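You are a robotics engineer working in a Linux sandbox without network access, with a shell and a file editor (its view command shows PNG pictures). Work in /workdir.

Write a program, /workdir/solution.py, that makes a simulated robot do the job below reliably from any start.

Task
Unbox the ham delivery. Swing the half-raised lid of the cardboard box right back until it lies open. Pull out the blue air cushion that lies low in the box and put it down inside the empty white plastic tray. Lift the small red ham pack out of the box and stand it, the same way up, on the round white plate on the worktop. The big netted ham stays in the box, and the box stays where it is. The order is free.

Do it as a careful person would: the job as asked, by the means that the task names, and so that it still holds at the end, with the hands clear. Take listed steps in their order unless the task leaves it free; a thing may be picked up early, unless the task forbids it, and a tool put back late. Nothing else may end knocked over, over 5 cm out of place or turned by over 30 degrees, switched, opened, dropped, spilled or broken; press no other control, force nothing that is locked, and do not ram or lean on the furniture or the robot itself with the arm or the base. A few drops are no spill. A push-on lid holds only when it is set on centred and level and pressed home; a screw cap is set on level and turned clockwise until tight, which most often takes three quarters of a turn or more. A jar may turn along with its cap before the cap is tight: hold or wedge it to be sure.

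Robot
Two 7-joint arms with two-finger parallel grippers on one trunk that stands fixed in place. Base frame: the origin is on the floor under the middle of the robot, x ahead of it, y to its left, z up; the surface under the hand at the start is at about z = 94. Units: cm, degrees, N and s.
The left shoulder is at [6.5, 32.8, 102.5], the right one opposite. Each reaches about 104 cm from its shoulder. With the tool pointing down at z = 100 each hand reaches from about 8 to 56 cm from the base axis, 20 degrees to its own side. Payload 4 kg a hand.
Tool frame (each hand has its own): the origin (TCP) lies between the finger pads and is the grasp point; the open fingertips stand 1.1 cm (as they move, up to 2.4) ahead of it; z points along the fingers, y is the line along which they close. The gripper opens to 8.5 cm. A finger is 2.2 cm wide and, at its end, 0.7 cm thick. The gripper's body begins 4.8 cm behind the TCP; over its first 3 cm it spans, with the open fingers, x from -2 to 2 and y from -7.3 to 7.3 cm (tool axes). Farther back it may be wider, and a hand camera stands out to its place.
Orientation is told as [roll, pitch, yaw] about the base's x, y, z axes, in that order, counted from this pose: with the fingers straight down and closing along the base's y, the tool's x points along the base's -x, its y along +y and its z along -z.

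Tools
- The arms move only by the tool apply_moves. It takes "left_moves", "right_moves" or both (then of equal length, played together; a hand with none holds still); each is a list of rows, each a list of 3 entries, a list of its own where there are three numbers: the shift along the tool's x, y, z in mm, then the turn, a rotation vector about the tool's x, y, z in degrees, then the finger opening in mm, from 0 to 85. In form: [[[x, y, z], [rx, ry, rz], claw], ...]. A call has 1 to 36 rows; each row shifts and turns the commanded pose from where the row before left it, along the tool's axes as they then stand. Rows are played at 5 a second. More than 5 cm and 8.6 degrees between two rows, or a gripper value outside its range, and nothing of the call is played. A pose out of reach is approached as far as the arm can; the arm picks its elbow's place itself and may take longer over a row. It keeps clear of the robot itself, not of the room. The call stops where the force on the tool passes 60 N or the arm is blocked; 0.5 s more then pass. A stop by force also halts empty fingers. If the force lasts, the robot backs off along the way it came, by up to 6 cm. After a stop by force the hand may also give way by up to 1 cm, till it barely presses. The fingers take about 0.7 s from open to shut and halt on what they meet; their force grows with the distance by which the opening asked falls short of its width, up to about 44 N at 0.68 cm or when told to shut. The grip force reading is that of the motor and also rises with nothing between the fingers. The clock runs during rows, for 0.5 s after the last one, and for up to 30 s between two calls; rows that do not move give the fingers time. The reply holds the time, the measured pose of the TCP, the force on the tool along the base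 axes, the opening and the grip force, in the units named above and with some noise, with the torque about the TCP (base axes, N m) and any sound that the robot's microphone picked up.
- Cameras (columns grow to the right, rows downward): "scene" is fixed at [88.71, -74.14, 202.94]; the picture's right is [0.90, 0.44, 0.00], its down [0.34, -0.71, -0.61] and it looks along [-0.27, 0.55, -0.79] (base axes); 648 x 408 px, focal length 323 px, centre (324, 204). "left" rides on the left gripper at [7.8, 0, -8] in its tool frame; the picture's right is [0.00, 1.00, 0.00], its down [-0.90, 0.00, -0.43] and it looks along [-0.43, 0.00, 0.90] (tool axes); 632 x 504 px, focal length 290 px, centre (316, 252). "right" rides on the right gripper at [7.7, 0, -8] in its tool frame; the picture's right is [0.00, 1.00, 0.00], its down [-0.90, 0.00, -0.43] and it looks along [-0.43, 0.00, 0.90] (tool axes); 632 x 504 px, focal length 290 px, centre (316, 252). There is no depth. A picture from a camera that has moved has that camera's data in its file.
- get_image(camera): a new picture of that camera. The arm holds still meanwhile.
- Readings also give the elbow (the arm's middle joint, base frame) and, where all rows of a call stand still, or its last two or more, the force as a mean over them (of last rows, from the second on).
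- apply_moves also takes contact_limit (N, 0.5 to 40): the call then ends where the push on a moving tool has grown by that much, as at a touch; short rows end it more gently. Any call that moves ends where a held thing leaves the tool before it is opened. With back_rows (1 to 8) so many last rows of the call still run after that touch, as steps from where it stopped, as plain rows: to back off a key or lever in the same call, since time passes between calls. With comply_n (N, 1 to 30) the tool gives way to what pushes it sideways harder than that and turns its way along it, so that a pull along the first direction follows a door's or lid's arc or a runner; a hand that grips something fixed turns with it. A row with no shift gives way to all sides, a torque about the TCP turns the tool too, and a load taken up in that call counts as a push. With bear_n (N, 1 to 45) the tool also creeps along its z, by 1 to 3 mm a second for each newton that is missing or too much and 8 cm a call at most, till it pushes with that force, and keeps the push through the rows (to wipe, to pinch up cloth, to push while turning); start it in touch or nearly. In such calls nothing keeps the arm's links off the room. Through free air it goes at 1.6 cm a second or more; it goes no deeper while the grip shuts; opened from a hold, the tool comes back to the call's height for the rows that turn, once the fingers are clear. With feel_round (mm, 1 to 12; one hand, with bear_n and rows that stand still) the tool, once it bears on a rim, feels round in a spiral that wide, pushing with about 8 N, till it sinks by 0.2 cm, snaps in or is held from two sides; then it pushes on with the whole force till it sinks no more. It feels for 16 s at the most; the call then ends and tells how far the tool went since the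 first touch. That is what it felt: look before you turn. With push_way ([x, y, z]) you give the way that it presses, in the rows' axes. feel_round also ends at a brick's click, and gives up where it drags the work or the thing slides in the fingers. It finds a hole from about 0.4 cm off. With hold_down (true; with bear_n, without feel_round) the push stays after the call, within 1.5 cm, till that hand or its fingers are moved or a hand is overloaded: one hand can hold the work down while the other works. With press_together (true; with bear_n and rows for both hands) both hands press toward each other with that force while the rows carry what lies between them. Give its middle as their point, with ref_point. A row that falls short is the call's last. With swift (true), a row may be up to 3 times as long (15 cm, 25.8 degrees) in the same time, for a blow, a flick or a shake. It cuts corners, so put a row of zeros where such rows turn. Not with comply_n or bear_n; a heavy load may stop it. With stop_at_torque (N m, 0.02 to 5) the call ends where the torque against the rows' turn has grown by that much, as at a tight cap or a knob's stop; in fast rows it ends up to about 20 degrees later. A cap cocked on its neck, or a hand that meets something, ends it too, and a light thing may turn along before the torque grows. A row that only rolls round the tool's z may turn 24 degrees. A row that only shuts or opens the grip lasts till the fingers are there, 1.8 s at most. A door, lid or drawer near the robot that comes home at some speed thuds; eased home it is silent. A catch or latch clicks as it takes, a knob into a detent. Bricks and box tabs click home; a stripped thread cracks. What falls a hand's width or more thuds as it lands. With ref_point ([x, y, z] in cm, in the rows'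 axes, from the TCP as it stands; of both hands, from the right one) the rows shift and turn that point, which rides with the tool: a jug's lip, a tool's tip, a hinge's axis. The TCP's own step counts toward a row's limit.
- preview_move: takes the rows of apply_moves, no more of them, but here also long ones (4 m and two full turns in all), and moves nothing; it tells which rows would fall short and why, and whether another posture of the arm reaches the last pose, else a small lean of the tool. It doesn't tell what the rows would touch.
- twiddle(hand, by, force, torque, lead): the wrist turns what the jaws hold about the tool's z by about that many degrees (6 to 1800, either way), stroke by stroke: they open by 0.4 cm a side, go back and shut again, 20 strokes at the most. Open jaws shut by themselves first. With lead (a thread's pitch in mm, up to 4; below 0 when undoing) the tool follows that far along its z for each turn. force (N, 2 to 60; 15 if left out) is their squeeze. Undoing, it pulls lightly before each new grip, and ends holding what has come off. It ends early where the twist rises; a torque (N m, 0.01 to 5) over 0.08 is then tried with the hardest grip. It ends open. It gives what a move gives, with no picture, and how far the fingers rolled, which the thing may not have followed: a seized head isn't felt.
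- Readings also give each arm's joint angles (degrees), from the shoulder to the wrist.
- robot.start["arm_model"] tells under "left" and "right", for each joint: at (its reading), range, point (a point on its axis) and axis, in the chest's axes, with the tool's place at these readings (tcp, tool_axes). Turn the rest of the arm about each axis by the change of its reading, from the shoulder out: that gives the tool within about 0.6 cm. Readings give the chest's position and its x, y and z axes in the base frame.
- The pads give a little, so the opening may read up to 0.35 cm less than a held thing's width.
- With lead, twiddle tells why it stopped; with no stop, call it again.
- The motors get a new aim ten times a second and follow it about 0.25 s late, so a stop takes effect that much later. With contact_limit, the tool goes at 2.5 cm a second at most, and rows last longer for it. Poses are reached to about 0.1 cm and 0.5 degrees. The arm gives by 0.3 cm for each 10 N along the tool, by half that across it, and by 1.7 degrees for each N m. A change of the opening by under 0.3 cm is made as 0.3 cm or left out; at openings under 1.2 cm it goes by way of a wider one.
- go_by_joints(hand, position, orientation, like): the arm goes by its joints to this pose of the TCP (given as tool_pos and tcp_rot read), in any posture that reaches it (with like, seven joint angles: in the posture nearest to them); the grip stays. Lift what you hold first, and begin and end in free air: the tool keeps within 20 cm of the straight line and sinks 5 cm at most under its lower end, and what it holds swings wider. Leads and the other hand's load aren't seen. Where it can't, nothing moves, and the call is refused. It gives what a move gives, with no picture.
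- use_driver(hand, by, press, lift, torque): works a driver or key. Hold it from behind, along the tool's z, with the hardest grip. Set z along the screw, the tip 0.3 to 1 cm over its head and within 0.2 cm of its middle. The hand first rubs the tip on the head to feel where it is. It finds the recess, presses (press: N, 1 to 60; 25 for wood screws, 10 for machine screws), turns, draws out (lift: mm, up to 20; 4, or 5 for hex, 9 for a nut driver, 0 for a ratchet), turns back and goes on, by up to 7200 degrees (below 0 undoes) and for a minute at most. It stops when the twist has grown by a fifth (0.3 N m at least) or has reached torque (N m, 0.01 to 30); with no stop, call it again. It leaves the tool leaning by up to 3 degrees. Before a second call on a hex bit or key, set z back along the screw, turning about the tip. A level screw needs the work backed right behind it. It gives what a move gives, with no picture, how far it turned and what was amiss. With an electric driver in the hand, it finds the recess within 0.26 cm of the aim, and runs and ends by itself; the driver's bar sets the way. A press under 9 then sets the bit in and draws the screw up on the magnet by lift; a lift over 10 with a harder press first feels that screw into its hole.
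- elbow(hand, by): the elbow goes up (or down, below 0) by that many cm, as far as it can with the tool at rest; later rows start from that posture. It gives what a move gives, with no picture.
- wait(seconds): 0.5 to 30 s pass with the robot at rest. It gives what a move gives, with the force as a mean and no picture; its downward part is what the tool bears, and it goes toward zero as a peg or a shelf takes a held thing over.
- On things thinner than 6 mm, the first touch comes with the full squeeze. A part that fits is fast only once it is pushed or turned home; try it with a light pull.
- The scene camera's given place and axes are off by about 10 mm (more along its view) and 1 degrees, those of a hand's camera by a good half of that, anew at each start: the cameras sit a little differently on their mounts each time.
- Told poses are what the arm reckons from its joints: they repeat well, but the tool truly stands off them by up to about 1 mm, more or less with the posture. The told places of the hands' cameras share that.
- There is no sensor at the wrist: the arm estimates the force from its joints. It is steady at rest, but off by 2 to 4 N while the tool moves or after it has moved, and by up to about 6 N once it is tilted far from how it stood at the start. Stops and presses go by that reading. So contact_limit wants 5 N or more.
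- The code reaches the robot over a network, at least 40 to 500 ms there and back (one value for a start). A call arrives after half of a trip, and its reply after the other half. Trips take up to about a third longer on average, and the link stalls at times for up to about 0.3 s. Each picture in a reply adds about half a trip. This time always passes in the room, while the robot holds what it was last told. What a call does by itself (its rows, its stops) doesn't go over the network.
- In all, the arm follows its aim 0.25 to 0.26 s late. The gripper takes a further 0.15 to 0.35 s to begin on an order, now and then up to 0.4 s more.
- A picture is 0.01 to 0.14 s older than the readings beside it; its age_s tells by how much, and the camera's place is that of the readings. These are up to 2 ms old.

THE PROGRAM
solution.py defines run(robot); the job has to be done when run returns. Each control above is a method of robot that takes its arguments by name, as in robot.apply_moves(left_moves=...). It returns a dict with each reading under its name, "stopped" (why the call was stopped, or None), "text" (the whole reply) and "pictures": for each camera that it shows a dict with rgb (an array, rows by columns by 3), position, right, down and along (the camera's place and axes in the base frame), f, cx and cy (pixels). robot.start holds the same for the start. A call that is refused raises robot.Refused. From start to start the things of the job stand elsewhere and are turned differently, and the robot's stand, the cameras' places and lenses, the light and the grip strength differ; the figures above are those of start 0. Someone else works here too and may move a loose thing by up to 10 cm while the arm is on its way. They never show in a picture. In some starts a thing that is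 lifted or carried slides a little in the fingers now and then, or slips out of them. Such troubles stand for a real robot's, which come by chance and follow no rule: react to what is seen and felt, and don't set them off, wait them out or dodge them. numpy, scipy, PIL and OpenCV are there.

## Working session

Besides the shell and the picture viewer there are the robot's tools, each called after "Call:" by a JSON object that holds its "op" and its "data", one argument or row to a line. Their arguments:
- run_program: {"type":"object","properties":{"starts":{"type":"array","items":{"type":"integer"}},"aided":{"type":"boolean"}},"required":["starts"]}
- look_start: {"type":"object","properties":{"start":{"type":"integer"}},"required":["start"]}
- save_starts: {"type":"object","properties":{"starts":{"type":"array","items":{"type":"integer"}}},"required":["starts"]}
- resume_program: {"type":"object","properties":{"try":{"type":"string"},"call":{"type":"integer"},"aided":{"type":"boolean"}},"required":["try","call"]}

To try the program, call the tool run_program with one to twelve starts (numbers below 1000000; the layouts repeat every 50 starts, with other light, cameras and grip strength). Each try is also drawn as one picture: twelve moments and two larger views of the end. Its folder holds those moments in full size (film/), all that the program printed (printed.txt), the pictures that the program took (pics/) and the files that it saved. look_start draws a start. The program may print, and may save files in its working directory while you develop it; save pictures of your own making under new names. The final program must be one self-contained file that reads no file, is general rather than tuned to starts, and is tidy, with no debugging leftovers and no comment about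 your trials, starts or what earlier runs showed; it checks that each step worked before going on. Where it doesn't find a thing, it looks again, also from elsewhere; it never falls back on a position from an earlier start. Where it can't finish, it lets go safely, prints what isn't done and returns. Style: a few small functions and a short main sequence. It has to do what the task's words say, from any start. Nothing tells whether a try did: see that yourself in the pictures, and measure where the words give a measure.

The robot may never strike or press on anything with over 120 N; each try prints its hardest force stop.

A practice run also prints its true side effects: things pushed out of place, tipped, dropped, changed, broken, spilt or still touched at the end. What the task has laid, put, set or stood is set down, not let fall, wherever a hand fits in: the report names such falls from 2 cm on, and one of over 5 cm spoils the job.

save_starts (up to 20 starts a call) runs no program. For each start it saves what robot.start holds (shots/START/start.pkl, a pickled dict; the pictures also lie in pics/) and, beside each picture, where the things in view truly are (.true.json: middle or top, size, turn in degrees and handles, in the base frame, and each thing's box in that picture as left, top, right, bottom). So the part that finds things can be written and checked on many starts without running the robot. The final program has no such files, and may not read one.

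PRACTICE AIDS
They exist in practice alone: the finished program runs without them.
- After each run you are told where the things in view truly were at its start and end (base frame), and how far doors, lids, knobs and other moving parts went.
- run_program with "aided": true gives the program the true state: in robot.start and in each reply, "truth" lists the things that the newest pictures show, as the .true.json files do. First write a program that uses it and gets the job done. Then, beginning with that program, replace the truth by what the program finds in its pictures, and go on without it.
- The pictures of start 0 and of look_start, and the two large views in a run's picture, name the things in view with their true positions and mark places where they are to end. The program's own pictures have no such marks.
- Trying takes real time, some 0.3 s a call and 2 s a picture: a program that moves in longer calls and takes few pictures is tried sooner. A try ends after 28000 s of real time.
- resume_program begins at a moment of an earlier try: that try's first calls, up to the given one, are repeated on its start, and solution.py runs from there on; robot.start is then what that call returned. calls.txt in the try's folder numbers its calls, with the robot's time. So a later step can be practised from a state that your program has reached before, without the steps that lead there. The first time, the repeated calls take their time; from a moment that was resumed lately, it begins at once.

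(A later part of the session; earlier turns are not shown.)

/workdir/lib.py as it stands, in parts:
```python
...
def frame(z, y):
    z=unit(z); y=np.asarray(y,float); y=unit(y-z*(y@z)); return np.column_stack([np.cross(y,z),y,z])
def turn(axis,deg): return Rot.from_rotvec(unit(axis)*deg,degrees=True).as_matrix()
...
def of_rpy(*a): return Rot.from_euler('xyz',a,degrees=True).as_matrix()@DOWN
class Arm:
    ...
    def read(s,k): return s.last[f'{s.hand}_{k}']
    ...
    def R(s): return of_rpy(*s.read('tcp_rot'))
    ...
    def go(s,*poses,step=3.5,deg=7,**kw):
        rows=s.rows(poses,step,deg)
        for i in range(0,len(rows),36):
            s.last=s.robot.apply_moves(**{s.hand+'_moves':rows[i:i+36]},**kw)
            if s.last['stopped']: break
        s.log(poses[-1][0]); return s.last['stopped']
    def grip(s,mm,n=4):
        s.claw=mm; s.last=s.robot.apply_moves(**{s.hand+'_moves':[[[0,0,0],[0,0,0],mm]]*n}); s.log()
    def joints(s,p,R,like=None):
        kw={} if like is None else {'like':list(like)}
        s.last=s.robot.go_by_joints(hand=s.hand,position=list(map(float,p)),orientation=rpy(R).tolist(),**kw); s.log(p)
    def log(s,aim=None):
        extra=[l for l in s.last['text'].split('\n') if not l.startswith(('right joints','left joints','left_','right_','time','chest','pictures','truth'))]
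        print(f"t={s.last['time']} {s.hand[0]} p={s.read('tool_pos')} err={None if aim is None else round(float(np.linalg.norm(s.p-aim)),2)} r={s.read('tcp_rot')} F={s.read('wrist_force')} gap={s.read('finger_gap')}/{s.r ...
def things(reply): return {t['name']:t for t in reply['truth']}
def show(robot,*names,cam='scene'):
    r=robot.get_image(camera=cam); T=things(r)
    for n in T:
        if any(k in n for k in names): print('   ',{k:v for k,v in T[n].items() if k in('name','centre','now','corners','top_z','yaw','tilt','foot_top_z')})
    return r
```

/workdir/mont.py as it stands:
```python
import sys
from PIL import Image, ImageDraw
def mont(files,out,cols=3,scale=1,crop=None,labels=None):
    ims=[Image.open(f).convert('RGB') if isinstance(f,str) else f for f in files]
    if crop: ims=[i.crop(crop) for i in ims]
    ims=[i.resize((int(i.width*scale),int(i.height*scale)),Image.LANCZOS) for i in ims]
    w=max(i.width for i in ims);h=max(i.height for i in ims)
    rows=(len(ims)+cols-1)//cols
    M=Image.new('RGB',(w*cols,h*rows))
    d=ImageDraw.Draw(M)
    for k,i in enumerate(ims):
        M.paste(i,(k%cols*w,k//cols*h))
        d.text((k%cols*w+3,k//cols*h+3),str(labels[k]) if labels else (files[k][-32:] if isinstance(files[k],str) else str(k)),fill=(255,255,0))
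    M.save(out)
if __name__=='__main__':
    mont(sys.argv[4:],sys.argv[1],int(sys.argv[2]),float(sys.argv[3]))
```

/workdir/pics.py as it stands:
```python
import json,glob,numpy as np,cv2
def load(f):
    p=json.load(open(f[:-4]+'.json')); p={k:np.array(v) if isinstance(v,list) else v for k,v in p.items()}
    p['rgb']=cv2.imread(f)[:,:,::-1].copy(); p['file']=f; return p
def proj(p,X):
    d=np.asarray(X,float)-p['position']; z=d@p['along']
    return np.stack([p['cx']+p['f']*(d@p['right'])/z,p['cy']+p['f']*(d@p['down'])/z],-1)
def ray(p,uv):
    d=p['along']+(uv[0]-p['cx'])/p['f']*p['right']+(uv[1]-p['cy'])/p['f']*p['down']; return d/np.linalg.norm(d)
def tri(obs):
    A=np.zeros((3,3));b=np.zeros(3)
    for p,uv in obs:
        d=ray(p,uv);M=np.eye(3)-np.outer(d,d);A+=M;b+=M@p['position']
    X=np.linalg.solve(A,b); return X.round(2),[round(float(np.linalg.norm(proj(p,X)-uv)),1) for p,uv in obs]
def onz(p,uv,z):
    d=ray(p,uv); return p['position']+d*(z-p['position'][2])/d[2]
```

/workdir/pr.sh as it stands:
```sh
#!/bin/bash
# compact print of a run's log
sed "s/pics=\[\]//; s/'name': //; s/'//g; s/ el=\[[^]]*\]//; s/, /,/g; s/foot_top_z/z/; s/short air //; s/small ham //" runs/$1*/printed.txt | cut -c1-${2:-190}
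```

```bash
cd /workdir; ./pr.sh 006 130 | grep -A1 --no-group-separator -- "-----\|/4[0-9]\|/3[0-9]\|stopped\|pack" | grep -v "gap=8.[45]"
```

```text
----- -15 1.5
t=84.1 r p=[76.76,-23.69,101.41] err=None r=[15.1,0.0,-90.2] F=[-0.6,1.0,1.1] gap=7.18/40.1 q=[-5,56,-52,36,48,84,66]   
    {pack,centre: [77.0,-23.6,100.0],yaw: 90.0,tilt: 0,z: [94.3,105.6]}
t=87.1 r p=[75.88,-23.55,103.41] err=0.13 r=[14.9,0.0,-89.7] F=[0.5,0.0,-0.3] gap=6.96/40.4 q=[-4,55,-52,36,47,87,67]   
    {pack,centre: [76.5,-23.7,100.0],yaw: 87.0,tilt: 0,z: [94.4,105.7]}
t=90.3 r p=[76.08,-23.53,103.35] err=1.99 r=[15.2,0.1,-89.7] F=[0.1,0.5,2.1] gap=6.96/40.1 q=[-5,55,-54,36,49,87,67]  stopped in r
----- -8 1.5
t=101.4 r p=[76.67,-23.81,101.52] err=None r=[7.9,-0.3,-92.8] F=[-0.1,0.5,1.9] gap=6.96/40.5 q=[6,65,-48,6,49,103,77]   
    {pack,centre: [76.8,-23.7,100.0],yaw: 87.0,tilt: 0,z: [94.3,105.6]}
t=103.3 r p=[75.76,-23.68,103.47] err=0.07 r=[7.9,0.2,-93.2] F=[0.3,-1.1,-2.2] gap=6.96/40.6 q=[6,63,-48,7,48,104,76]   
    {pack,centre: [75.9,-23.6,101.9],yaw: 86.0,tilt: 0,z: [96.3,107.6]}
t=106.7 r p=[76.65,-23.68,101.52] err=0.06 r=[8.0,-0.2,-92.8] F=[-0.9,0.2,-2.0] gap=6.96/39.9 q=[6,65,-48,8,48,102,76]   
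----- -8 0
t=117.6 r p=[76.47,-23.54,101.14] err=None r=[8.9,0.3,-92.6] F=[0.1,0.1,2.7] gap=6.92/40.7 q=[2,62,-50,18,47,97,72]   
    {pack,centre: [76.6,-23.5,100.0],yaw: 85.0,tilt: 0,z: [94.3,105.6]}
t=119.0 r p=[75.83,-23.51,101.78] err=0.22 r=[7.9,-0.3,-93.0] F=[-0.4,-0.7,-2.8] gap=6.92/40.6 q=[3,62,-49,16,47,100,72]   
    {pack,centre: [75.9,-23.4,100.7],yaw: 85.0,tilt: 1,z: [95.0,106.4]}
t=122.3 r p=[76.28,-23.49,101.18] err=1.29 r=[8.2,-0.2,-93.1] F=[0.4,0.4,-1.1] gap=6.92/40.5 q=[4,63,-49,15,47,99,72]  stopped in 
----- -8 3
t=132.8 r p=[76.19,-23.55,103.0] err=None r=[8.1,-0.1,-94.8] F=[-0.3,-0.2,1.5] gap=6.99/39.9 q=[8,65,-45,1,46,106,77]   
    {pack,centre: [76.5,-23.5,100.0],yaw: 86.0,tilt: 0,z: [94.3,105.6]}
t=134.7 r p=[75.29,-23.51,104.95] err=0.05 r=[8.2,-0.1,-94.8] F=[-0.4,0.3,-3.9] gap=6.99/40.2 q=[8,64,-44,1,46,108,77]   
    {pack,centre: [75.6,-23.4,101.9],yaw: 86.0,tilt: 0,z: [96.3,107.5]}
t=137.9 r p=[75.75,-23.53,103.81] err=0.98 r=[8.0,0.3,-95.3] F=[-1.3,0.0,-2.9] gap=6.99/39.9 q=[8,64,-43,1,45,107,76]   right hand
----- -15 -0.5
t=148.5 r p=[75.56,-23.68,101.32] err=None r=[15.3,-0.1,-95.3] F=[0.3,-0.9,3.4] gap=7.1/40.3 q=[-4,53,-46,42,43,82,60]   
    {pack,centre: [75.8,-23.5,100.0],yaw: 82.0,tilt: 0,z: [94.3,105.6]}
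t=149.7 r p=[75.1,-23.52,101.34] err=0.2 r=[15.1,0.0,-95.8] F=[2.5,-1.6,2.6] gap=7.1/40.7 q=[-4,52,-46,43,42,81,59]   
    {pack,centre: [75.3,-23.4,100.0],yaw: 82.0,tilt: 0,z: [94.3,105.6]}
t=152.7 r p=[75.01,-23.47,101.32] err=2.08 r=[14.8,0.0,-95.8] F=[-0.5,-0.3,1.7] gap=7.1/40.0 q=[-4,52,-46,43,42,82,59]  stopped in
----- -22 1.5
t=163.9 r p=[75.15,-23.3,101.56] err=None r=[21.8,0.2,-98.3] F=[-0.4,1.0,1.7] gap=7.4/40.2 q=[-6,47,-44,55,45,70,51]   
    {pack,centre: [75.4,-23.4,100.0],yaw: 81.0,tilt: 0,z: [94.3,105.6]}
t=165.6 r p=[74.32,-23.33,103.48] err=0.13 r=[22.0,0.0,-97.7] F=[-0.6,1.2,-4.4] gap=7.25/33.3 q=[-7,46,-45,55,44,72,52]   
    {pack,centre: [74.7,-23.4,101.6],yaw: 82.0,tilt: 3,z: [95.8,107.4]}
t=169.4 r p=[74.99,-23.3,101.86] err=0.42 r=[22.0,0.1,-98.0] F=[-0.9,0.3,-3.2] gap=7.25/32.4 q=[-6,47,-44,55,44,70,51]  stopped in
```

```bash
cd /workdir; python3 - <<'E'
s=open('lib.py').read()
s=s.replace("s.last['stopped'] or '',' | '.join(extra)[:300])","' | '.join(extra)[:200])").replace(" el={np.round(s.read('elbow')).astype(int).tolist()} pics={list(s.last.get('pictures') or [])}","")
s=s.replace("def show(robot,*names,cam='scene'):","def show(robot,*names,cam='scene'):")
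open('lib.py','w').write(s)
E
cat > x5.py <<'E'
X,Y,Z=np.eye(3)
SH=np.array([6.5,-32.8,102.5])
def lean(p,R,lim=71.5):
    for t in range(0,40):
        Q=turn(Y,-t)@R
        if np.linalg.norm(p-31*Q[:,2]-SH)<lim: break
    return np.array(p,float),Q
def get(robot,name,cam='right'):
    for c in (cam,'scene'):
        T=things(robot.get_image(camera=c))
        if name in T:
            print('   ',{k:v for k,v in T[name].items() if k in('name','centre','now','corners','yaw','tilt')}); return T[name]
def run(robot):
    T=things(robot.start)
    hx,hy,hz=T['far side flap']['pivot']
    A=Arm(robot,'right'); L=Arm(robot,'left')
    L.go(([27,45,118],None))
    A.joints([34,-45,124],of_rpy(0,0,-90),like=[-20,0,0,85,0,90,70]); robot.get_image(camera='right')
    A.go(([38,-30,124],turn(X,15)@turn(Y,-15)@of_rpy(0,0,-90))); robot.get_image(camera='right')
    def pose(a,r=19):
        a=np.radians(a); p=np.array([hx+14,hy-r*np.cos(a),hz+r*np.sin(a)])
        return p,frame([0.55,0.8,-0.3],[0,0,-1])
    A.go(([hx+2,hy-36,124],pose(0)[1])); robot.get_image(camera='right')
    A.claw=0
    A.go(pose(50),*[pose(a) for a in range(60,121,10)],step=2)
    A.go(pose(60)); get(robot,'box lid','scene')
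    # cushion
    A.claw=45
    W=turn(X,25)@of_rpy(0,0,-90)
    c=np.array(get(robot,'short air cushion','scene')['centre'])
    A.go(lean(c+[0,-5,22],W)); robot.get_image(camera='right')
    A.go(lean(c+[1.5,-3,12],turn(Y,8)@W))
    C=get(robot,'short air cushion'); c=np.array(C['centre'])
    g=c+[0.9,0,5.2]; R=turn(Y,8)@W
    A.go(lean(g-6*R[:,2],R))
    A.go(lean(g,R),step=1,contact_limit=8); get(robot,'short air cushion')
    A.grip(0)
    A.go(lean(g+[0,-0.5,5],R),step=1)
    A.go(lean(g+[-2,-1,17],W),step=1.5); get(robot,'short air cushion')
    for k in range(2):
        tr=get(robot,'cutlery tray')
        t=np.array(tr['centre']); yaw=(tr['yaw']+90)%180-90
        Rz=turn(Z,yaw); t[2]=98
        t=t+Rz@[-4,0,0]
        def pose(a,dy,dz): return t+Rz@[0,dy,dz], Rz@turn(X,a)@turn(Z,-90)@W
        A.go(pose(20,0,22-8*k),step=2.5); get(robot,'short air cushion')
    A.go(pose(58,-2,8),step=1.5)
    A.go(pose(58,-2.5,4),step=1,contact_limit=8); get(robot,'short air cushion')
    A.grip(35); get(robot,'short air cushion')
    A.go((A.p-7*A.R[:,2],None),step=1)
    A.claw=85
    W=of_rpy(0,0,-90)
    A.go(pose(20,-3,22)); get(robot,'short air cushion'); get(robot,'cutlery tray')
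    # pack
    for attempt in range(3):
        A.claw=85
        P=get(robot,'small ham pack','scene'); p=np.array(P['centre'])
        if P['tilt']>10: print('TIPPED'); return
        A.go(lean(p+[-4,0,19],W)); robot.get_image(camera='right')
        for k in range(2):
            P=get(robot,'small ham pack'); p=np.array(P['centre']); R=turn(Z,P['yaw']%180-90)@W
            A.go(lean(p+[-1.5,0,10],R,73))
        P=get(robot,'small ham pack')
        g=p+[0,0,2]
        A.go(lean(g+[-.5,0,5],R,73),lean(g,R,73),step=1,contact_limit=8)
        A.grip(0); get(robot,'small ham pack')
        x=SH[0]+np.sqrt(71.5**2-33.5**2-(g[1]-SH[1])**2)
        if g[0]>x+1:
            g[0]=x
            A.go((g+[0,0,.2],None),step=1); A.grip(85); A.go((g,R),step=1); get(robot,'small ham pack'); A.grip(0)
        get(robot,'small ham pack')
        if A.go(lean(g+[0,0,3],R),step=1): continue
        get(robot,'small ham pack')
        if A.go(lean(g+[-1,0,10],R),lean(g+[-3,0,18],R),step=1.5): continue
        pl=np.array(get(robot,'side plate','scene')['centre'])
        if A.go(([pl[0],pl[1],g[2]+18],W),step=2.5): continue
        get(robot,'small ham pack')
        pl=np.array(get(robot,'side plate')['centre'])
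        if A.go(([pl[0],pl[1],g[2]+4],W),step=1.5): continue
        get(robot,'small ham pack');get(robot,'side plate')
        A.go(([pl[0],pl[1],g[2]-1.5],W),step=.3,contact_limit=6); get(robot,'small ham pack')
        A.grip(85)
        A.go((A.p+[0,0,14],None),step=1.5); get(robot,'small ham pack'); get(robot,'side plate')
        break
E
cat lib.py x5.py > solution.py
```

```text
(no output)
```

Call:
{"op": "run_program", "data": {
  "starts": [0],
  "aided": true
}}

```text
start 0: the program ran to its end; ended at 102 s after 70 calls; force stops 0; side effects: none; picture: runs/007_start0/film.png
truly, at the start (base frame, cm): box lid middle [81.8, 6.6, 123.2], turned to 70.6 degrees (shut 0.0, open 197.0); small ham pack middle [71.8, -13.6, 100.0], turned 90.0 degrees; side plate middle [37.0, -2.5, 95.0], turned 91.0 degrees; short air cushion middle [55.0, -3.5, 100.1]; cutlery tray middle [55.3, -43.7, 96.0], turned 7.0 degrees; far side flap middle [49.8, 1.3, 120.8], turned to 19.5 degrees (shut 0.0, open 80.0); far tuck tab middle [48.8, -5.8, 139.3], turned to 24.0 degrees (shut 0.0, open 80.0)
truly, at the end (base frame, cm): box lid middle [81.8, 26.6, 103.6], turned to 198.2 degrees (shut 0.0, open 197.0); small ham pack middle [36.6, -2.7, 100.2], turned 91.0 degrees; side plate middle [37.0, -2.5, 95.0], turned 91.0 degrees; short air cushion middle [55.0, -3.5, 100.1]; cutlery tray middle [55.3, -43.7, 96.0], turned 7.0 degrees; far tuck tab middle [48.8, 46.8, 103.7], turned to 24.0 degrees (shut 0.0, open 80.0); far side flap middle [49.8, 28.0, 109.3], turned to 19.5 degrees (shut 0.0, open 80.0)
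truly, parts that move: box lid turns from 0 (shut) to 197 (open) degrees: 70.6 at the start, 70.6 to 198.3 on the way, 198.2 at the end; far side flap turns from 0 (shut) to 80 (open) degrees: 19.5 at the start, 19.5 to 19.5 on the way, 19.5 at the end; far tuck tab turns from 0 (shut) to 80 (open) degrees: 24 at the start, 24 to 24 on the way, 24 at the end; front flap turns from 90 (shut) to 21 (open) degrees: 22 at the start, 22 to 22 on the way, 22 at the end
6, -13.46, 102.17] err=0.19 r=[4.0, 0.2, -89.7] F=[1.3, 0.4, -3.5] gap=7.04/43.3 q=[10, 48, -25, 41, 20, 90, 64] 
t=79.0 r p=[66.66, -13.58, 102.19] err=None r=[4.0, 0.2, -89.8] F=[1.4, 0.4, -0.6] gap=8.51/0.0 q=[10, 48, -25, 41, 20, 90, 64] 
t=79.8 r p=[66.61, -13.59, 102.03] err=0.07 r=[0.1, -0.1, -90.2] F=[1.8, 0.0, 0.4] gap=8.51/0.3 q=[11, 52, -25, 32, 20, 98, 65] 
    {'name': 'small ham pack', 'centre': [66.5, -13.6, 100.0], 'yaw': 91.0, 'tilt': 0}
t=82.2 r p=[66.63, -13.64, 102.05] err=None r=[-0.1, 0.2, -90.2] F=[0.8, 0.6, 0.9] gap=7.13/43.8 q=[11, 52, -25, 32, 20, 98, 65] 
    {'name': 'small ham pack', 'centre': [66.7, -13.5, 100.0], 'yaw': 91.0, 'tilt': 0}
t=83.7 r p=[66.7, -13.59, 105.01] err=0.03 r=[1.1, -0.3, -89.8] F=[1.5, 0.2, -4.5] gap=7.13/43.5 q=[13, 52, -24, 26, 20, 102, 67] 
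    {'name': 'small ham pack', 'centre': [66.8, -13.5, 102.9], 'yaw': 91.0, 'tilt': 1}
t=87.0 r p=[63.67, -13.56, 119.95] err=0.06 r=[13.8, 0.3, -90.3] F=[0.0, 2.1, -3.5] gap=7.13/43.3 q=[16, 39, -23, 24, 22, 105, 66] 
    {'name': 'side plate', 'centre': [37.0, -2.5, 95.0], 'yaw': 91.0, 'tilt': 0}
t=90.2 r p=[36.91, -2.56, 119.96] err=0.12 r=[0.2, -0.3, -89.8] F=[1.3, 0.4, -3.8] gap=7.0/38.5 q=[28, 20, -28, 56, 10, 106, 38] 
    {'name': 'small ham pack', 'centre': [37.0, -2.6, 117.6], 'yaw': 91.0, 'tilt': 5}
    {'name': 'side plate', 'centre': [37.0, -2.5, 95.0], 'yaw': 91.0, 'tilt': 0}
t=93.3 r p=[37.08, -2.56, 105.9] err=0.14 r=[-0.1, 0.1, -89.9] F=[1.1, -0.3, -4.4] gap=7.0/38.3 q=[25, 20, -28, 82, 9, 80, 37] 
    {'name': 'small ham pack', 'centre': [37.1, -2.5, 103.6], 'yaw': 91.0, 'tilt': 5}
    {'name': 'side plate', 'centre': [37.0, -2.5, 95.0], 'yaw': 91.0, 'tilt': 0}
t=97.0 r p=[37.07, -2.53, 102.85] err=2.35 r=[-0.1, 0.1, -89.9] F=[0.9, 2.4, -2.1] gap=7.0/38.4 q=[25, 21, -28, 87, 10, 75, 36] stopped in row 13 (right hand): the force on the tool changed by as much as was asked; the commanded pose now lies on the row's line, as far along as the tool got
    {'name': 'small ham pack', 'centre': [37.1, -2.5, 100.5], 'yaw': 91.0, 'tilt': 5}
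t=99.2 r p=[37.07, -2.52, 102.84] err=None r=[-0.1, 0.1, -89.9] F=[2.1, 2.9, 0.8] gap=8.51/0.1 q=[25, 21, -28, 87, 10, 75, 36] 
t=101.8 r p=[37.07, -2.52, 116.78] err=0.06 r=[-0.1, 0.1, -89.8] F=[1.6, 1.0, 0.2] gap=8.51/0.1 q=[27, 20, -28, 63, 9, 100, 38] 
    {'name': 'small ham pack', 'centre': [36.6, -2.7, 100.2], 'yaw': 91.0, 'tilt': 0}
    {'name': 'side plate', 'centre': [37.0, -2.5, 95.0], 'yaw': 91.0, 'tilt': 0}
```

```bash
cd /workdir; ./pr.sh 007 175 | head -32; python3 -c "
from mont import mont;import glob
f=sorted(glob.glob('runs/007_start0/pics/*right.png'))[1:9]
mont(f,'tmp/a.png',4,.6)"
```

```text
t=1.7 l p=[26.95,44.98,117.98] err=0.06 r=[0.0,-0.5,-0.4] F=[-0.4,-0.9,-0.8] gap=8.51/0.0 q=[82,-41,44,92,31,116,149] 
t=9.7 r p=[34.01,-44.98,124.04] err=0.05 r=[0.2,0.0,-89.8] F=[-0.1,0.7,-0.2] gap=8.51/0.1 q=[-36,1,-12,69,0,109,113] 
t=11.7 r p=[37.97,-30.02,123.99] err=0.04 r=[14.9,15.0,-90.3] F=[0.1,0.2,-1.0] gap=8.51/0.1 q=[-31,-8,-15,81,-20,95,100] 
t=16.6 r p=[53.9,-24.23,123.94] err=0.07 r=[-73.0,-0.3,145.8] F=[-3.1,0.6,-1.1] gap=8.51/0.1 q=[-34,8,-8,103,-76,76,18] 
t=23.0 r p=[66.08,21.31,124.92] err=0.18 r=[-72.8,0.3,145.1] F=[-1.7,0.7,-0.3] gap=0.0/34.9 q=[29,31,-11,67,-53,18,-28] 
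t=25.1 r p=[65.94,2.19,124.91] err=0.13 r=[-72.7,-0.2,145.8] F=[-2.2,1.3,-0.4] gap=0.0/35.9 q=[-5,22,-28,84,-69,31,-2] 
    {box lid,centre: [81.8,26.6,103.6],now: 198.3}
    {cushion,centre: [55.0,-3.5,100.1],corners: [[52.6,9.8,94.6],[52.9,-15.8,94.6],[58.7,-16.5,108.8],[57.5,8.9,106.6]]}
t=29.8 r p=[54.99,-8.48,122.15] err=0.05 r=[0.2,25.2,-90.1] F=[0.2,1.4,-0.2] gap=4.49/0.0 q=[3,32,-26,39,-10,101,63] 
t=31.4 r p=[56.46,-6.5,112.04] err=0.07 r=[-8.9,24.5,-93.5] F=[-0.9,1.2,2.2] gap=4.49/0.0 q=[4,38,-26,47,-10,94,63] 
    {cushion,centre: [55.0,-3.5,100.1],corners: [[52.6,9.8,94.6],[52.9,-15.8,94.6],[58.7,-16.5,108.8],[57.5,8.9,106.6]]}
t=32.5 r p=[56.66,-6.04,110.65] err=0.04 r=[-8.9,25.0,-93.9] F=[-1.1,-1.8,0.7] gap=4.49/0.0 q=[3,38,-26,50,-10,91,64] 
t=35.7 r p=[56.06,-3.89,106.13] err=0.93 r=[-9.0,24.9,-93.9] F=[0.6,0.4,2.2] gap=4.44/0.0 q=[4,39,-26,57,-10,83,64] stopped in row 6 (right hand): the force on the tool change
    {cushion,centre: [55.0,-3.5,100.1],corners: [[52.6,9.8,94.6],[52.9,-15.8,94.6],[58.7,-16.5,108.8],[57.5,8.9,106.6]]}
t=38.0 r p=[56.01,-3.91,106.17] err=None r=[-8.7,24.4,-93.8] F=[0.2,-0.5,1.0] gap=0.0/35.2 q=[5,39,-26,57,-10,83,64] 
t=39.6 r p=[55.9,-3.98,110.33] err=0.04 r=[-8.8,24.9,-93.8] F=[-1.0,0.6,-0.9] gap=0.0/35.6 q=[5,38,-26,51,-10,90,62] 
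t=42.1 r p=[54.0,-4.52,122.19] err=0.15 r=[-0.2,24.9,-90.0] F=[0.2,0.8,-1.6] gap=0.0/35.7 q=[8,32,-26,38,-8,100,58] 
    {cushion,centre: [55.0,-3.5,100.1],corners: [[52.6,9.8,94.6],[52.9,-15.8,94.6],[58.7,-16.5,108.7],[57.5,8.9,106.6]]}
    {cutlery tray,centre: [55.3,-43.7,96.0],yaw: 7.0,tilt: 0}
t=46.4 r p=[51.35,-44.27,120.04] err=0.09 r=[-22.1,23.4,177.9] F=[-0.3,1.8,-0.2] gap=0.0/35.9 q=[-37,13,-5,72,-30,87,35] 
    {cushion,centre: [55.0,-3.5,100.1],corners: [[52.6,9.8,94.6],[52.9,-15.8,94.6],[58.7,-16.5,108.7],[57.5,8.9,106.6]]}
    {cutlery tray,centre: [55.3,-43.7,96.0],yaw: 7.0,tilt: 0}
t=48.3 r p=[51.35,-44.13,111.96] err=0.07 r=[-22.1,23.4,178.0] F=[1.7,0.8,0.1] gap=0.0/35.8 q=[-38,13,-5,87,-31,75,42] 
    {cushion,centre: [55.0,-3.5,100.1],corners: [[52.6,9.8,94.6],[52.9,-15.8,94.6],[58.7,-16.5,108.7],[57.5,8.9,106.6]]}
t=50.6 r p=[51.64,-46.28,105.99] err=0.13 r=[-60.4,13.1,165.1] F=[-1.9,0.8,0.4] gap=0.0/35.3 q=[-51,37,-6,83,-50,93,51] 
t=52.8 r p=[51.6,-46.65,101.96] err=0.06 r=[-60.3,13.2,165.7] F=[-1.8,0.4,0.0] gap=0.0/35.9 q=[-51,40,-6,85,-49,90,56] 
    {cushion,centre: [55.0,-3.5,100.1],corners: [[52.6,9.8,94.6],[52.9,-15.8,94.6],[58.7,-16.5,108.7],[57.5,8.9,106.6]]}
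t=55.1 r p=[51.59,-46.64,102.0] err=None r=[-60.3,13.2,165.7] F=[-1.8,0.5,0.1] gap=3.48/0.0 q=[-51,40,-6,85,-49,90,56] 
    {cushion,centre: [55.0,-3.5,100.1],corners: [[52.6,9.8,94.6],[52.9,-15.8,94.6],[58.7,-16.5,108.7],[57.5,8.9,106.6]]}
t=57.4 r p=[49.32,-52.39,105.42] err=0.07 r=[-60.2,13.3,165.7] F=[-0.9,1.6,-0.6] gap=3.48/0.0 q=[-56,41,-5,76,-47,99,53] 
t=59.7 r p=[51.61,-47.62,118.72] err=1.36 r=[-23.3,1.5,-174.5] F=[0.0,-0.1,-0.9] gap=8.51/0.0 q=[-37,35,-18,38,-13,118,22] right hand out of reach,approached as far as the arm
    {cushion,centre: [55.0,-3.5,100.1],corners: [[52.6,9.8,94.6],[52.9,-15.8,94.6],[58.7,-16.5,108.7],[57.5,8.9,106.6]]}
```

View /workdir/tmp/a.png

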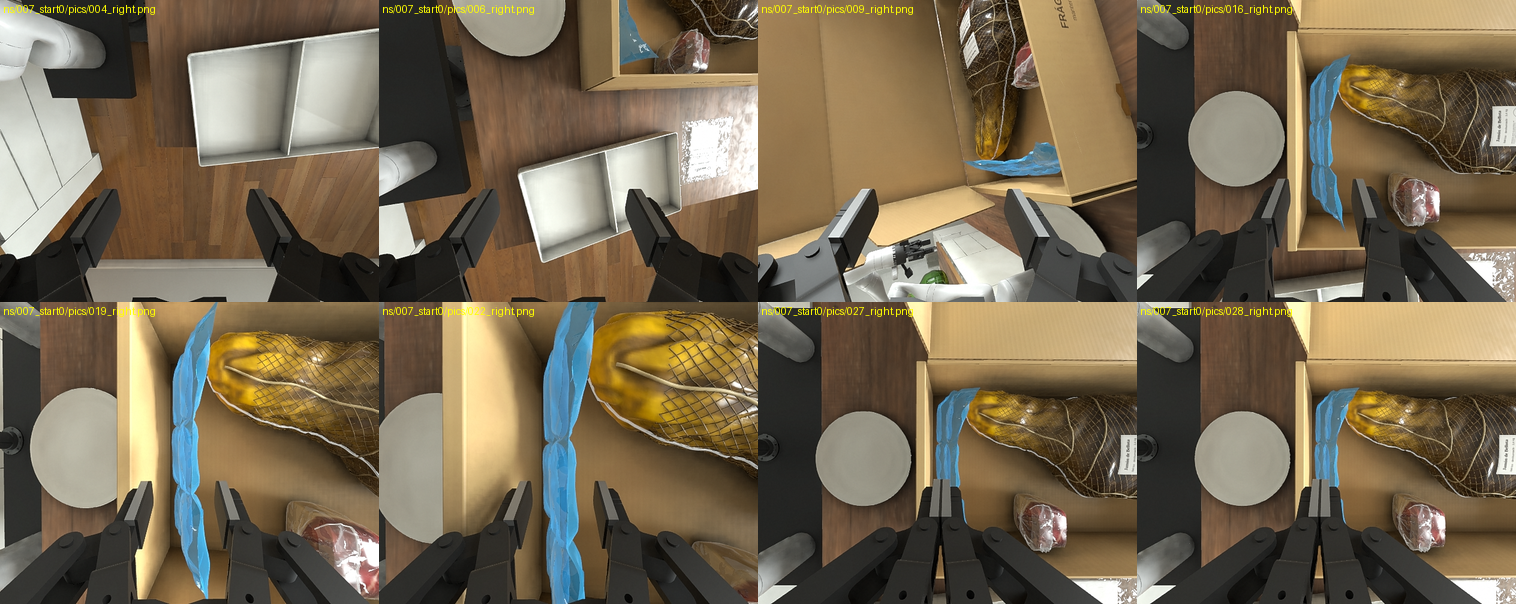

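```bash
cd /workdir; cat > x6.py <<'E'
X,Y,Z=np.eye(3)
def run(robot):
    A=Arm(robot,'right'); A.claw=85
    W=turn(X,25)@of_rpy(0,0,-90)
    A.go(([56,-35,120],turn(Y,-10)@of_rpy(0,0,180)))
    A.go(([56,-53,116],W)); show(robot,'cush',cam='right')
    A.go(([56,-60,112],turn(X,50)@of_rpy(0,0,-90))); show(robot,'cush',cam='right')
E
cat lib.py x6.py > solution.py
```

```text
(no output)
```

Call:
{"op": "resume_program", "data": {
  "try": "005_start1",
  "call": 56,
  "aided": true
}}

```text
start 1: the program ran to its end; ended at 77 s after 5 calls; force stops 0; side effects: none; picture: runs/008_start1/film.png
truly, at the start (base frame, cm): box lid middle [86.8, -3.4, 123.2], turned to 70.6 degrees (shut 0.0, open 197.0); small ham pack middle [76.8, -23.6, 100.0], turned 90.0 degrees; side plate middle [40.0, -18.2, 95.0], turned 90.0 degrees; short air cushion middle [60.0, -13.5, 100.1]; cutlery tray middle [61.0, -47.0, 96.0], turned -180.0 degrees; far side flap middle [54.8, -8.7, 120.8], turned to 19.5 degrees (shut 0.0, open 80.0); far tuck tab middle [53.8, -15.8, 139.3], turned to 24.0 degrees (shut 0.0, open 80.0)
truly, at the end (base frame, cm): box lid middle [86.8, 16.6, 103.6], turned to 198.3 degrees (shut 0.0, open 197.0); small ham pack middle [76.8, -23.6, 100.0], turned 90.0 degrees; side plate middle [40.0, -18.2, 95.0], turned 90.0 degrees; short air cushion middle [56.4, -47.9, 97.5]; cutlery tray middle [61.0, -47.0, 96.0], turned -180.0 degrees; far tuck tab middle [53.8, 36.8, 103.7], turned to 24.0 degrees (shut 0.0, open 80.0); delivery note middle [92.7, -47.3, 94.3], its own corners [[97.8, -54.7, 94.2], [97.8, -54.7, 94.2], [97.8, -54.7, 94.1], [97.8, -54.7, 94.2]], 27% lying open; clear document bag middle [94.2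, -47.3, 94.2], its own corners [[84.3, -38.0, 94.1], [84.8, -57.0, 94.1], [103.4, -56.5, 94.3], [102.9, -37.6, 94.3]], 100% lying open
truly, parts that move: box lid turns from 0 (shut) to 197 (open) degrees: 70.6 at the start, 70.6 to 198.3 on the way, 198.3 at the end; far side flap turns from 0 (shut) to 80 (open) degrees: 19.5 at the start, 19.5 to 19.5 on the way, 19.5 at the end; far tuck tab turns from 0 (shut) to 80 (open) degrees: 24 at the start, 24 to 24 on the way, 24 at the end
t=71.5 r p=[56.02, -35.03, 119.99] err=0.04 r=[0.0, 10.1, -179.9] F=[0.1, 1.1, 1.6] gap=8.51/0.1 q=[-28, 26, -51, 53, 23, 98, -12] 
t=75.9 r p=[55.84, -52.32, 116.14] err=0.71 r=[1.3, 24.3, -93.7] F=[-0.4, 1.8, 2.0] gap=8.51/0.0 q=[-39, 44, -23, 27, -9, 118, 103] right hand out of reach, approached as far as the arm can: row 13 (row 13: joint 6 at its end (1 is at the shoulder); short by 0.7 cm and 5.0 degrees)
    {'name': 'short air cushion', 'centre': [56.4, -47.9, 97.5], 'corners': [[43.8, -56.9, 95.8], [67.3, -59.6, 99.0], [69.5, -44.5, 99.4], [44.6, -39.4, 95.8]], 'top_z': 100.3}
t=77.1 r p=[55.8, -52.92, 115.73] err=8.0 r=[1.8, 26.1, -93.3] F=[-0.9, 0.4, 0.9] gap=8.51/0.1 q=[-43, 46, -35, 26, -2, 117, 101] right hand out of reach, approached as far as the arm can: row 1 (row 1: joint 6 at its end (1 is at the shoulder); short by 1.5 cm and 5.0 degrees)
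    {'name': 'short air cushion', 'centre': [56.4, -47.9, 97.5], 'corners': [[43.8, -56.9, 95.8], [67.3, -59.6, 99.0], [69.5, -44.5, 99.4], [44.6, -39.4, 95.8]], 'top_z': 100.3}
```

```bash
cd /workdir; python3 - <<'E'
from pics import *
from mont import mont
from PIL import Image
f=sorted(glob.glob('runs/008_start1/pics/*right.png'))[-2:]
def warp(p,O,u,v,w,h,s=20):
    a,b=np.meshgrid(np.arange(w*s)/s,np.arange(h*s)/s)
    uv=proj(p,np.array(O)+a[...,None]*np.array(u)+b[...,None]*np.array(v)).astype('f4')
    im=cv2.remap(p['rgb'],uv[...,0],uv[...,1],cv2.INTER_LINEAR)
    for k in range(0,w,2): cv2.line(im,(k*s,0),(k*s,h*s),(255,0,0),1) if k%4==0 else None
    for k in range(0,h,2): cv2.line(im,(0,k*s),(w*s,k*s),(255,0,0),1) if k%4==0 else None
    return Image.fromarray(im)
ims=[warp(load(f[0]),[40,-34,95.3],[0.99,0,0.14],[0,-1,0],32,28),Image.open(f[1])]
p=load(sorted(glob.glob('runs/004_start1/pics/*right.png'))[-9:][2])
mont(ims,'tmp/a.png',2,1)
E
```

```text
(no output)
```

View /workdir/tmp/a.png

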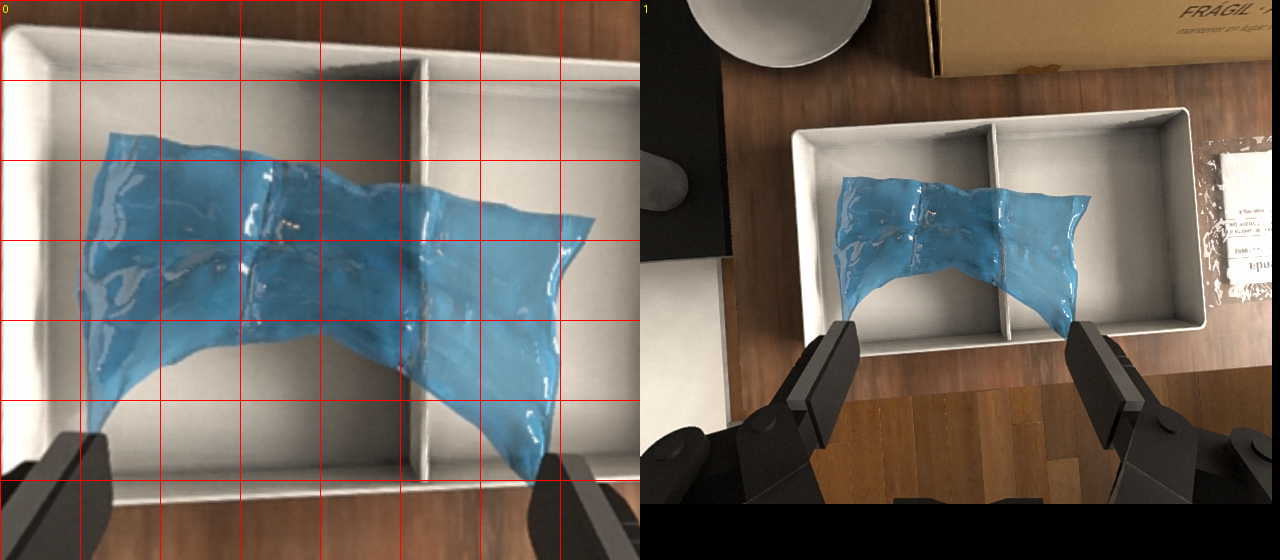

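```bash
cd /workdir; sed -n 10,16p runs/007_start0/calls.txt | tr '\n' ';'; cat > x7.py <<'E'
X,Y,Z=np.eye(3)
def run(robot):
    A=Arm(robot,'right')
    for dx,dy,dz,roll,ln,g in ((2.6,-11,7,20,10,45),(2.3,-9.5,6,20,10,45),(2.1,-8.5,4.7,20,12,40),(2.1,-8.5,3.7,20,12,36),(2.1,-8.5,4.2,10,12,40)):
        c=np.array([55,-3.5,100.1]); A.claw=g
        R=turn(Y,ln)@turn(X,roll)@of_rpy(0,0,-90); p=c+[dx,dy,dz]
        print('-----',dx,dy,dz,roll,ln,g)
        A.go((p-8*R[:,2],R)); show(robot,'cush',cam='right')
        A.go((p,R),step=1,contact_limit=8); show(robot,'cush',cam='right')
        A.grip(0); show(robot,'cush',cam='right'); q=A.p
        A.go((q+[0,0,3],R),step=1); show(robot,'cush',cam='right')
        A.go((q,R),step=1); A.grip(g)
        A.go((p-8*R[:,2],R))
E
cat lib.py x7.py > solution.py
```

```text
10 25.3 s get_image;11 25.5 s get_image;12 29.8 s apply_moves;13 30.0 s get_image;14 31.4 s apply_moves;15 31.6 s get_image;16 32.5 s apply_moves;
```

Call:
{"op": "resume_program", "data": {
  "try": "007_start0",
  "call": 13,
  "aided": true
}}

```text
start 0: the program ran to its end; ended at 100 s after 55 calls; force stops 0; side effects: none; picture: runs/009_start0/film.png
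truly, at the start (base frame, cm): box lid middle [81.8, 6.6, 123.2], turned to 70.6 degrees (shut 0.0, open 197.0); small ham pack middle [71.8, -13.6, 100.0], turned 90.0 degrees; side plate middle [37.0, -2.5, 95.0], turned 91.0 degrees; short air cushion middle [55.0, -3.5, 100.1]; cutlery tray middle [55.3, -43.7, 96.0], turned 7.0 degrees; far side flap middle [49.8, 1.3, 120.8], turned to 19.5 degrees (shut 0.0, open 80.0); far tuck tab middle [48.8, -5.8, 139.3], turned to 24.0 degrees (shut 0.0, open 80.0)
truly, at the end (base frame, cm): box lid middle [81.8, 26.6, 103.6], turned to 198.3 degrees (shut 0.0, open 197.0); small ham pack middle [71.8, -13.6, 100.0], turned 90.0 degrees; side plate middle [37.0, -2.5, 95.0], turned 91.0 degrees; short air cushion middle [55.5, -3.3, 100.1]; cutlery tray middle [55.3, -43.7, 96.0], turned 7.0 degrees; far tuck tab middle [48.8, 46.8, 103.7], turned to 24.0 degrees (shut 0.0, open 80.0); cardboard box middle [81.8, -3.7, 101.1], turned 90.0 degrees; far side flap middle [49.8, 28.0, 109.3], turned to 19.5 degrees (shut 0.0, open 80.0); netted ham middle [80.9, 0.1, 100.6], turned 90.0 degrees; delivery note middle [87.7, -37.3, 94.3], its own corners [[92.8, -44.7, 94.2], [92.8, -44.7, 94.2], [92.8, -44.7, 94.1], [92.8, -44.7, 94.2]], 27% lying open; clear document bag middle [89.2, -37.3, 94.2], its own corners [[79.3, -28.0, 94.1], [79.8, -47.0, 94.1], [98.4, -46.5, 94.3], [97.9, -27.6, 94.3]], 100% lying open
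truly, parts that move: box lid turns from 0 (shut) to 197 (open) degrees: 70.6 at the start, 70.6 to 198.3 on the way, 198.3 at the end; far side flap turns from 0 (shut) to 80 (open) degrees: 19.5 at the start, 19.5 to 19.5 on the way, 19.5 at the end; far tuck tab turns from 0 (shut) to 80 (open) degrees: 24 at the start, 24 to 24 on the way, 24 at the end; front flap turns from 90 (shut) to 21 (open) degrees: 22 at the start, 22 to 22 on the way, 22 at the end
'centre': [55.5, -3.3, 100.1], 'corners': [[51.8, 9.7, 95.0], [53.1, -15.6, 94.7], [59.0, -16.5, 108.7], [59.1, 7.6, 110.7]], 'top_z': 111.0}
t=81.4 r p=[57.07, -12.03, 106.77] err=0.09 r=[-12.5, 19.9, -94.1] F=[-0.2, 0.3, 0.5] gap=1.85/44.1 q=[0, 41, -25, 50, -7, 95, 68] 
    {'name': 'short air cushion', 'centre': [56.3, -3.3, 102.9], 'corners': [[53.4, -15.5, 97.4], [59.0, -16.6, 111.7], [60.8, 7.4, 113.4], [54.5, 10.1, 97.3]], 'top_z': 113.7}
t=83.0 r p=[57.13, -12.09, 103.69] err=0.04 r=[-12.5, 19.4, -94.5] F=[0.4, -0.3, 1.5] gap=1.85/43.8 q=[0, 42, -24, 55, -7, 90, 69] 
t=84.9 r p=[57.14, -12.09, 103.71] err=None r=[-13.0, 19.2, -94.7] F=[0.0, 0.7, 0.5] gap=3.63/0.1 q=[0, 42, -24, 54, -6, 91, 68] 
t=86.2 r p=[58.66, -14.83, 111.16] err=0.09 r=[-12.6, 19.8, -94.2] F=[-1.4, -0.2, -0.3] gap=3.63/0.0 q=[0, 44, -24, 36, -7, 107, 68] 
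----- 2.1 -8.5 4.2 10 12 40
t=87.9 r p=[58.61, -13.36, 111.99] err=0.13 r=[-11.6, 10.2, -92.3] F=[0.2, 0.7, -0.4] gap=4.05/0.0 q=[10, 48, -15, 23, -3, 117, 66] 
    {'name': 'short air cushion', 'centre': [55.3, -3.4, 100.1], 'corners': [[52.5, 9.8, 94.6], [53.6, -15.8, 94.6], [59.4, -16.3, 108.8], [59.0, 7.5, 110.7]], 'top_z': 110.9}
t=92.0 r p=[57.13, -12.02, 104.37] err=0.08 r=[-12.9, 9.6, -92.0] F=[-0.8, -0.4, 1.3] gap=4.05/0.1 q=[9, 44, -16, 46, -3, 100, 67] 
    {'name': 'short air cushion', 'centre': [55.3, -3.4, 100.1], 'corners': [[52.5, 9.8, 94.6], [53.6, -15.8, 94.6], [59.4, -16.3, 108.8], [59.0, 7.5, 110.7]], 'top_z': 110.9}
t=94.3 r p=[57.13, -12.01, 104.39] err=None r=[-12.6, 9.2, -92.0] F=[-0.1, -0.1, 1.7] gap=1.8/44.0 q=[9, 44, -16, 46, -2, 100, 67] 
    {'name': 'short air cushion', 'centre': [55.5, -3.3, 100.1], 'corners': [[51.9, 9.8, 95.0], [53.0, -15.6, 94.7], [59.2, -16.5, 108.7], [59.1, 7.6, 110.8]], 'top_z': 111.0}
t=95.8 r p=[57.06, -12.02, 107.26] err=0.15 r=[-12.3, 9.8, -92.0] F=[0.8, 1.3, -0.2] gap=1.8/43.4 q=[10, 43, -16, 41, -3, 104, 66] 
    {'name': 'short air cushion', 'centre': [56.3, -3.2, 102.9], 'corners': [[53.4, -15.4, 97.2], [59.1, -16.6, 111.5], [59.3, 9.0, 109.4], [54.5, 10.1, 97.4]], 'top_z': 113.7}
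t=97.2 r p=[57.16, -12.09, 104.47] err=0.12 r=[-12.3, 9.9, -92.0] F=[-0.2, 0.5, 0.2] gap=1.8/43.9 q=[9, 43, -16, 46, -3, 99, 67] 
t=99.1 r p=[57.16, -12.08, 104.47] err=None r=[-12.3, 9.9, -92.0] F=[-0.3, 1.3, 0.1] gap=4.0/0.1 q=[9, 43, -16, 46, -3, 99, 67] 
t=100.3 r p=[58.71, -13.37, 111.79] err=0.22 r=[-12.0, 10.0, -92.5] F=[-0.9, 1.7, 0.0] gap=4.0/0.1 q=[10, 48, -18, 22, 0, 118, 65]
```

```bash
cd /workdir; ./pr.sh 009 150 | sed 's/q=\[[^]]*\]//; s/r=\[[^]]*\]//' | awk '/-----/{n=0} {n++} n==1||n==4||n==5||n==6||n==7||n==9'
```

```text
----- 2.6 -11 7 20 10 45
t=35.8 r p=[57.53,-14.49,107.11] err=0.07  F=[0.1,-0.7,0.8] gap=4.49/0.1  
    {cushion,centre: [55.0,-3.5,100.1],corners: [[52.6,9.8,94.6],[52.9,-15.8,94.6],[58.7,-16.5,108.8],[57.5,8.9,106.6]],top_z: 110.9}
t=38.1 r p=[57.49,-14.47,107.06] err=None  F=[-1.1,1.7,1.0] gap=1.23/43.9  
    {cushion,centre: [55.1,-3.5,100.1],corners: [[52.3,9.7,94.7],[52.5,-15.7,94.7],[58.6,-16.6,108.7],[59.0,7.4,110.6]],top_z: 110.9}
    {cushion,centre: [55.7,-3.5,102.5],corners: [[53.1,-16.0,97.6],[58.7,-16.6,111.8],[59.4,7.7,112.6],[53.9,9.4,96.1]],top_z: 112.8}
----- 2.3 -9.5 6 20 10 45
t=49.3 r p=[57.2,-12.96,106.03] err=0.13  F=[0.0,-0.3,1.0] gap=4.55/0.1  
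    {cushion,centre: [55.2,-3.5,100.2],corners: [[53.1,9.8,94.6],[53.2,-15.8,94.6],[58.3,-16.6,109.0],[57.5,8.8,106.8]],top_z: 111.1}
t=51.6 r p=[57.22,-12.93,106.1] err=None  F=[0.6,0.0,1.6] gap=1.65/43.9  
    {cushion,centre: [55.1,-3.3,100.2],corners: [[52.6,9.9,94.6],[52.7,-15.6,94.7],[58.1,-16.6,109.0],[57.3,9.1,106.7]],top_z: 111.0}
    {cushion,centre: [55.1,-3.3,103.2],corners: [[52.7,9.9,97.6],[52.7,-15.6,97.6],[58.1,-16.6,111.9],[57.4,9.0,109.7]],top_z: 114.1}
----- 2.1 -8.5 4.7 20 12 40
t=63.3 r p=[57.08,-12.05,104.79] err=0.05  F=[-0.4,-1.0,2.7] gap=4.05/0.1  
    {cushion,centre: [55.2,-3.4,100.1],corners: [[52.3,9.8,94.6],[53.2,-15.8,94.6],[59.2,-16.4,108.7],[59.1,7.4,110.6]],top_z: 110.8}
t=65.6 r p=[57.1,-12.06,104.82] err=None  F=[-0.6,-1.0,2.9] gap=1.85/44.3  
    {cushion,centre: [55.2,-3.4,100.1],corners: [[51.7,9.7,94.8],[52.7,-15.7,94.7],[58.9,-16.5,108.7],[59.2,7.6,110.5]],top_z: 110.7}
    {cushion,centre: [56.0,-3.3,102.7],corners: [[53.1,-15.7,97.5],[58.8,-16.5,111.7],[60.6,7.6,112.8],[54.1,9.8,96.7]],top_z: 113.1}
----- 2.1 -8.5 3.7 20 12 36
t=77.4 r p=[57.14,-12.04,103.7] err=0.11  F=[-0.2,0.1,-0.2] gap=3.63/0.2  
    {cushion,centre: [55.4,-3.3,100.1],corners: [[52.4,9.8,94.6],[53.6,-15.7,94.6],[59.4,-16.5,108.5],[57.4,9.1,106.6]],top_z: 110.9}
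t=79.7 r p=[57.14,-12.06,103.72] err=None  F=[-0.3,0.0,0.0] gap=1.85/44.1  
    {cushion,centre: [55.5,-3.3,100.1],corners: [[51.8,9.7,95.0],[53.1,-15.6,94.7],[59.0,-16.5,108.7],[59.1,7.6,110.7]],top_z: 111.0}
    {cushion,centre: [56.3,-3.3,102.9],corners: [[53.4,-15.5,97.4],[59.0,-16.6,111.7],[60.8,7.4,113.4],[54.5,10.1,97.3]],top_z: 113.7}
----- 2.1 -8.5 4.2 10 12 40
t=92.0 r p=[57.13,-12.02,104.37] err=0.08  F=[-0.8,-0.4,1.3] gap=4.05/0.1  
    {cushion,centre: [55.3,-3.4,100.1],corners: [[52.5,9.8,94.6],[53.6,-15.8,94.6],[59.4,-16.3,108.8],[59.0,7.5,110.7]],top_z: 110.9}
t=94.3 r p=[57.13,-12.01,104.39] err=None  F=[-0.1,-0.1,1.7] gap=1.8/44.0  
    {cushion,centre: [55.5,-3.3,100.1],corners: [[51.9,9.8,95.0],[53.0,-15.6,94.7],[59.2,-16.5,108.7],[59.1,7.6,110.8]],top_z: 111.0}
    {cushion,centre: [56.3,-3.2,102.9],corners: [[53.4,-15.4,97.2],[59.1,-16.6,111.5],[59.3,9.0,109.4],[54.5,10.1,97.4]],top_z: 113.7}
```

```bash
cd /workdir; python3 - <<'E'
s=open('x5.py').read()
a=s.index("    # cushion"); b=s.index("    # pack")
new='''    # cushion
    W=turn(X,20)@of_rpy(0,0,-90)
    for attempt in range(3):
        A.claw=45
        c=np.array(get(robot,'short air cushion','scene')['centre'])
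        A.go(lean(c+[0,-5,22],W)); get(robot,'short air cushion')
        A.go(lean(c+[2.5,-10,15],W))
        C=get(robot,'short air cushion'); c=np.array(C['centre'])
        if C['top_z']<106: print('FLAT'); break
        g=c+[2.3,-9.2,5.3]; R=turn(Y,8)@W
        A.go(lean(g-6*R[:,2],R))
        A.go(lean(g,R),step=1,contact_limit=8); R=A.R
        A.grip(0)
        if A.go(lean(g+[0.5,0,5],R),step=1): continue
        if A.go(lean(g+[-1,-1,18],W),step=1.5): continue
        get(robot,'short air cushion')
        for k in range(2):
            tr=get(robot,'cutlery tray')
            t=np.array(tr['centre']); yaw=(tr['yaw']+90)%180-90
            Rz=turn(Z,yaw); t[2]=98
            t=t+Rz@[4.3-9.2,0,0]
            def pose(a,dy,dz): return t+Rz@[0,dy,dz], Rz@turn(Y,8)@turn(Z,-90)@turn(Y,a)@R
            if A.go(pose(10+20*k,0,24-8*k),step=2.5): break
            get(robot,'short air cushion')
        if A.last['stopped']: continue
        A.go(pose(55,-3,9),step=1.5)
        A.go(pose(55,-3.2,4.3),step=1,contact_limit=8); get(robot,'short air cushion')
        A.grip(40); get(robot,'short air cushion')
        A.go((A.p-6*A.R[:,2]+[0,0,1],None),step=1)
        A.go(pose(15,-6,18))
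        break
    W=of_rpy(0,0,-90); A.claw=85
    A.go(lean(np.array([50,-40,120]),turn(X,10)@turn(Y,-10)@W)); get(robot,'short air cushion'); get(robot,'cutlery tray')
'''
open('x8.py','w').write(s[:a]+new+s[b:]+"    print('END')\n")
E
sed -i 's/^def run(robot):/import builtins\n_out=[]\ndef print(*a): _out.append(" ".join(map(str,a)))\ndef run(robot):\n    try: main(robot)\n    finally: open("log.txt","w").write("\\n".join(_out)+"\\n")\ndef main(robot):/' x8.py
cat > pr.sh <<'E'
#!/bin/bash
f=$(find runs/$1* -name log.txt | head -1); [ -z "$f" ] && f=$(ls runs/$1*/printed.txt)
sed "s/pics=\[\]//; s/'name': //; s/'//g; s/ el=\[[^]]*\]//; s/, /,/g; s/foot_top_z/z/; s/short air //; s/small ham //; s/the force on the tool changed.*/TOUCH/; s/right hand out of reach,approached as far as the arm can/REACH/; s/; the commanded.*//" $f | cut -c1-${2:-190}
E
cat lib.py x8.py > solution.py
```

```text
(no output)
```

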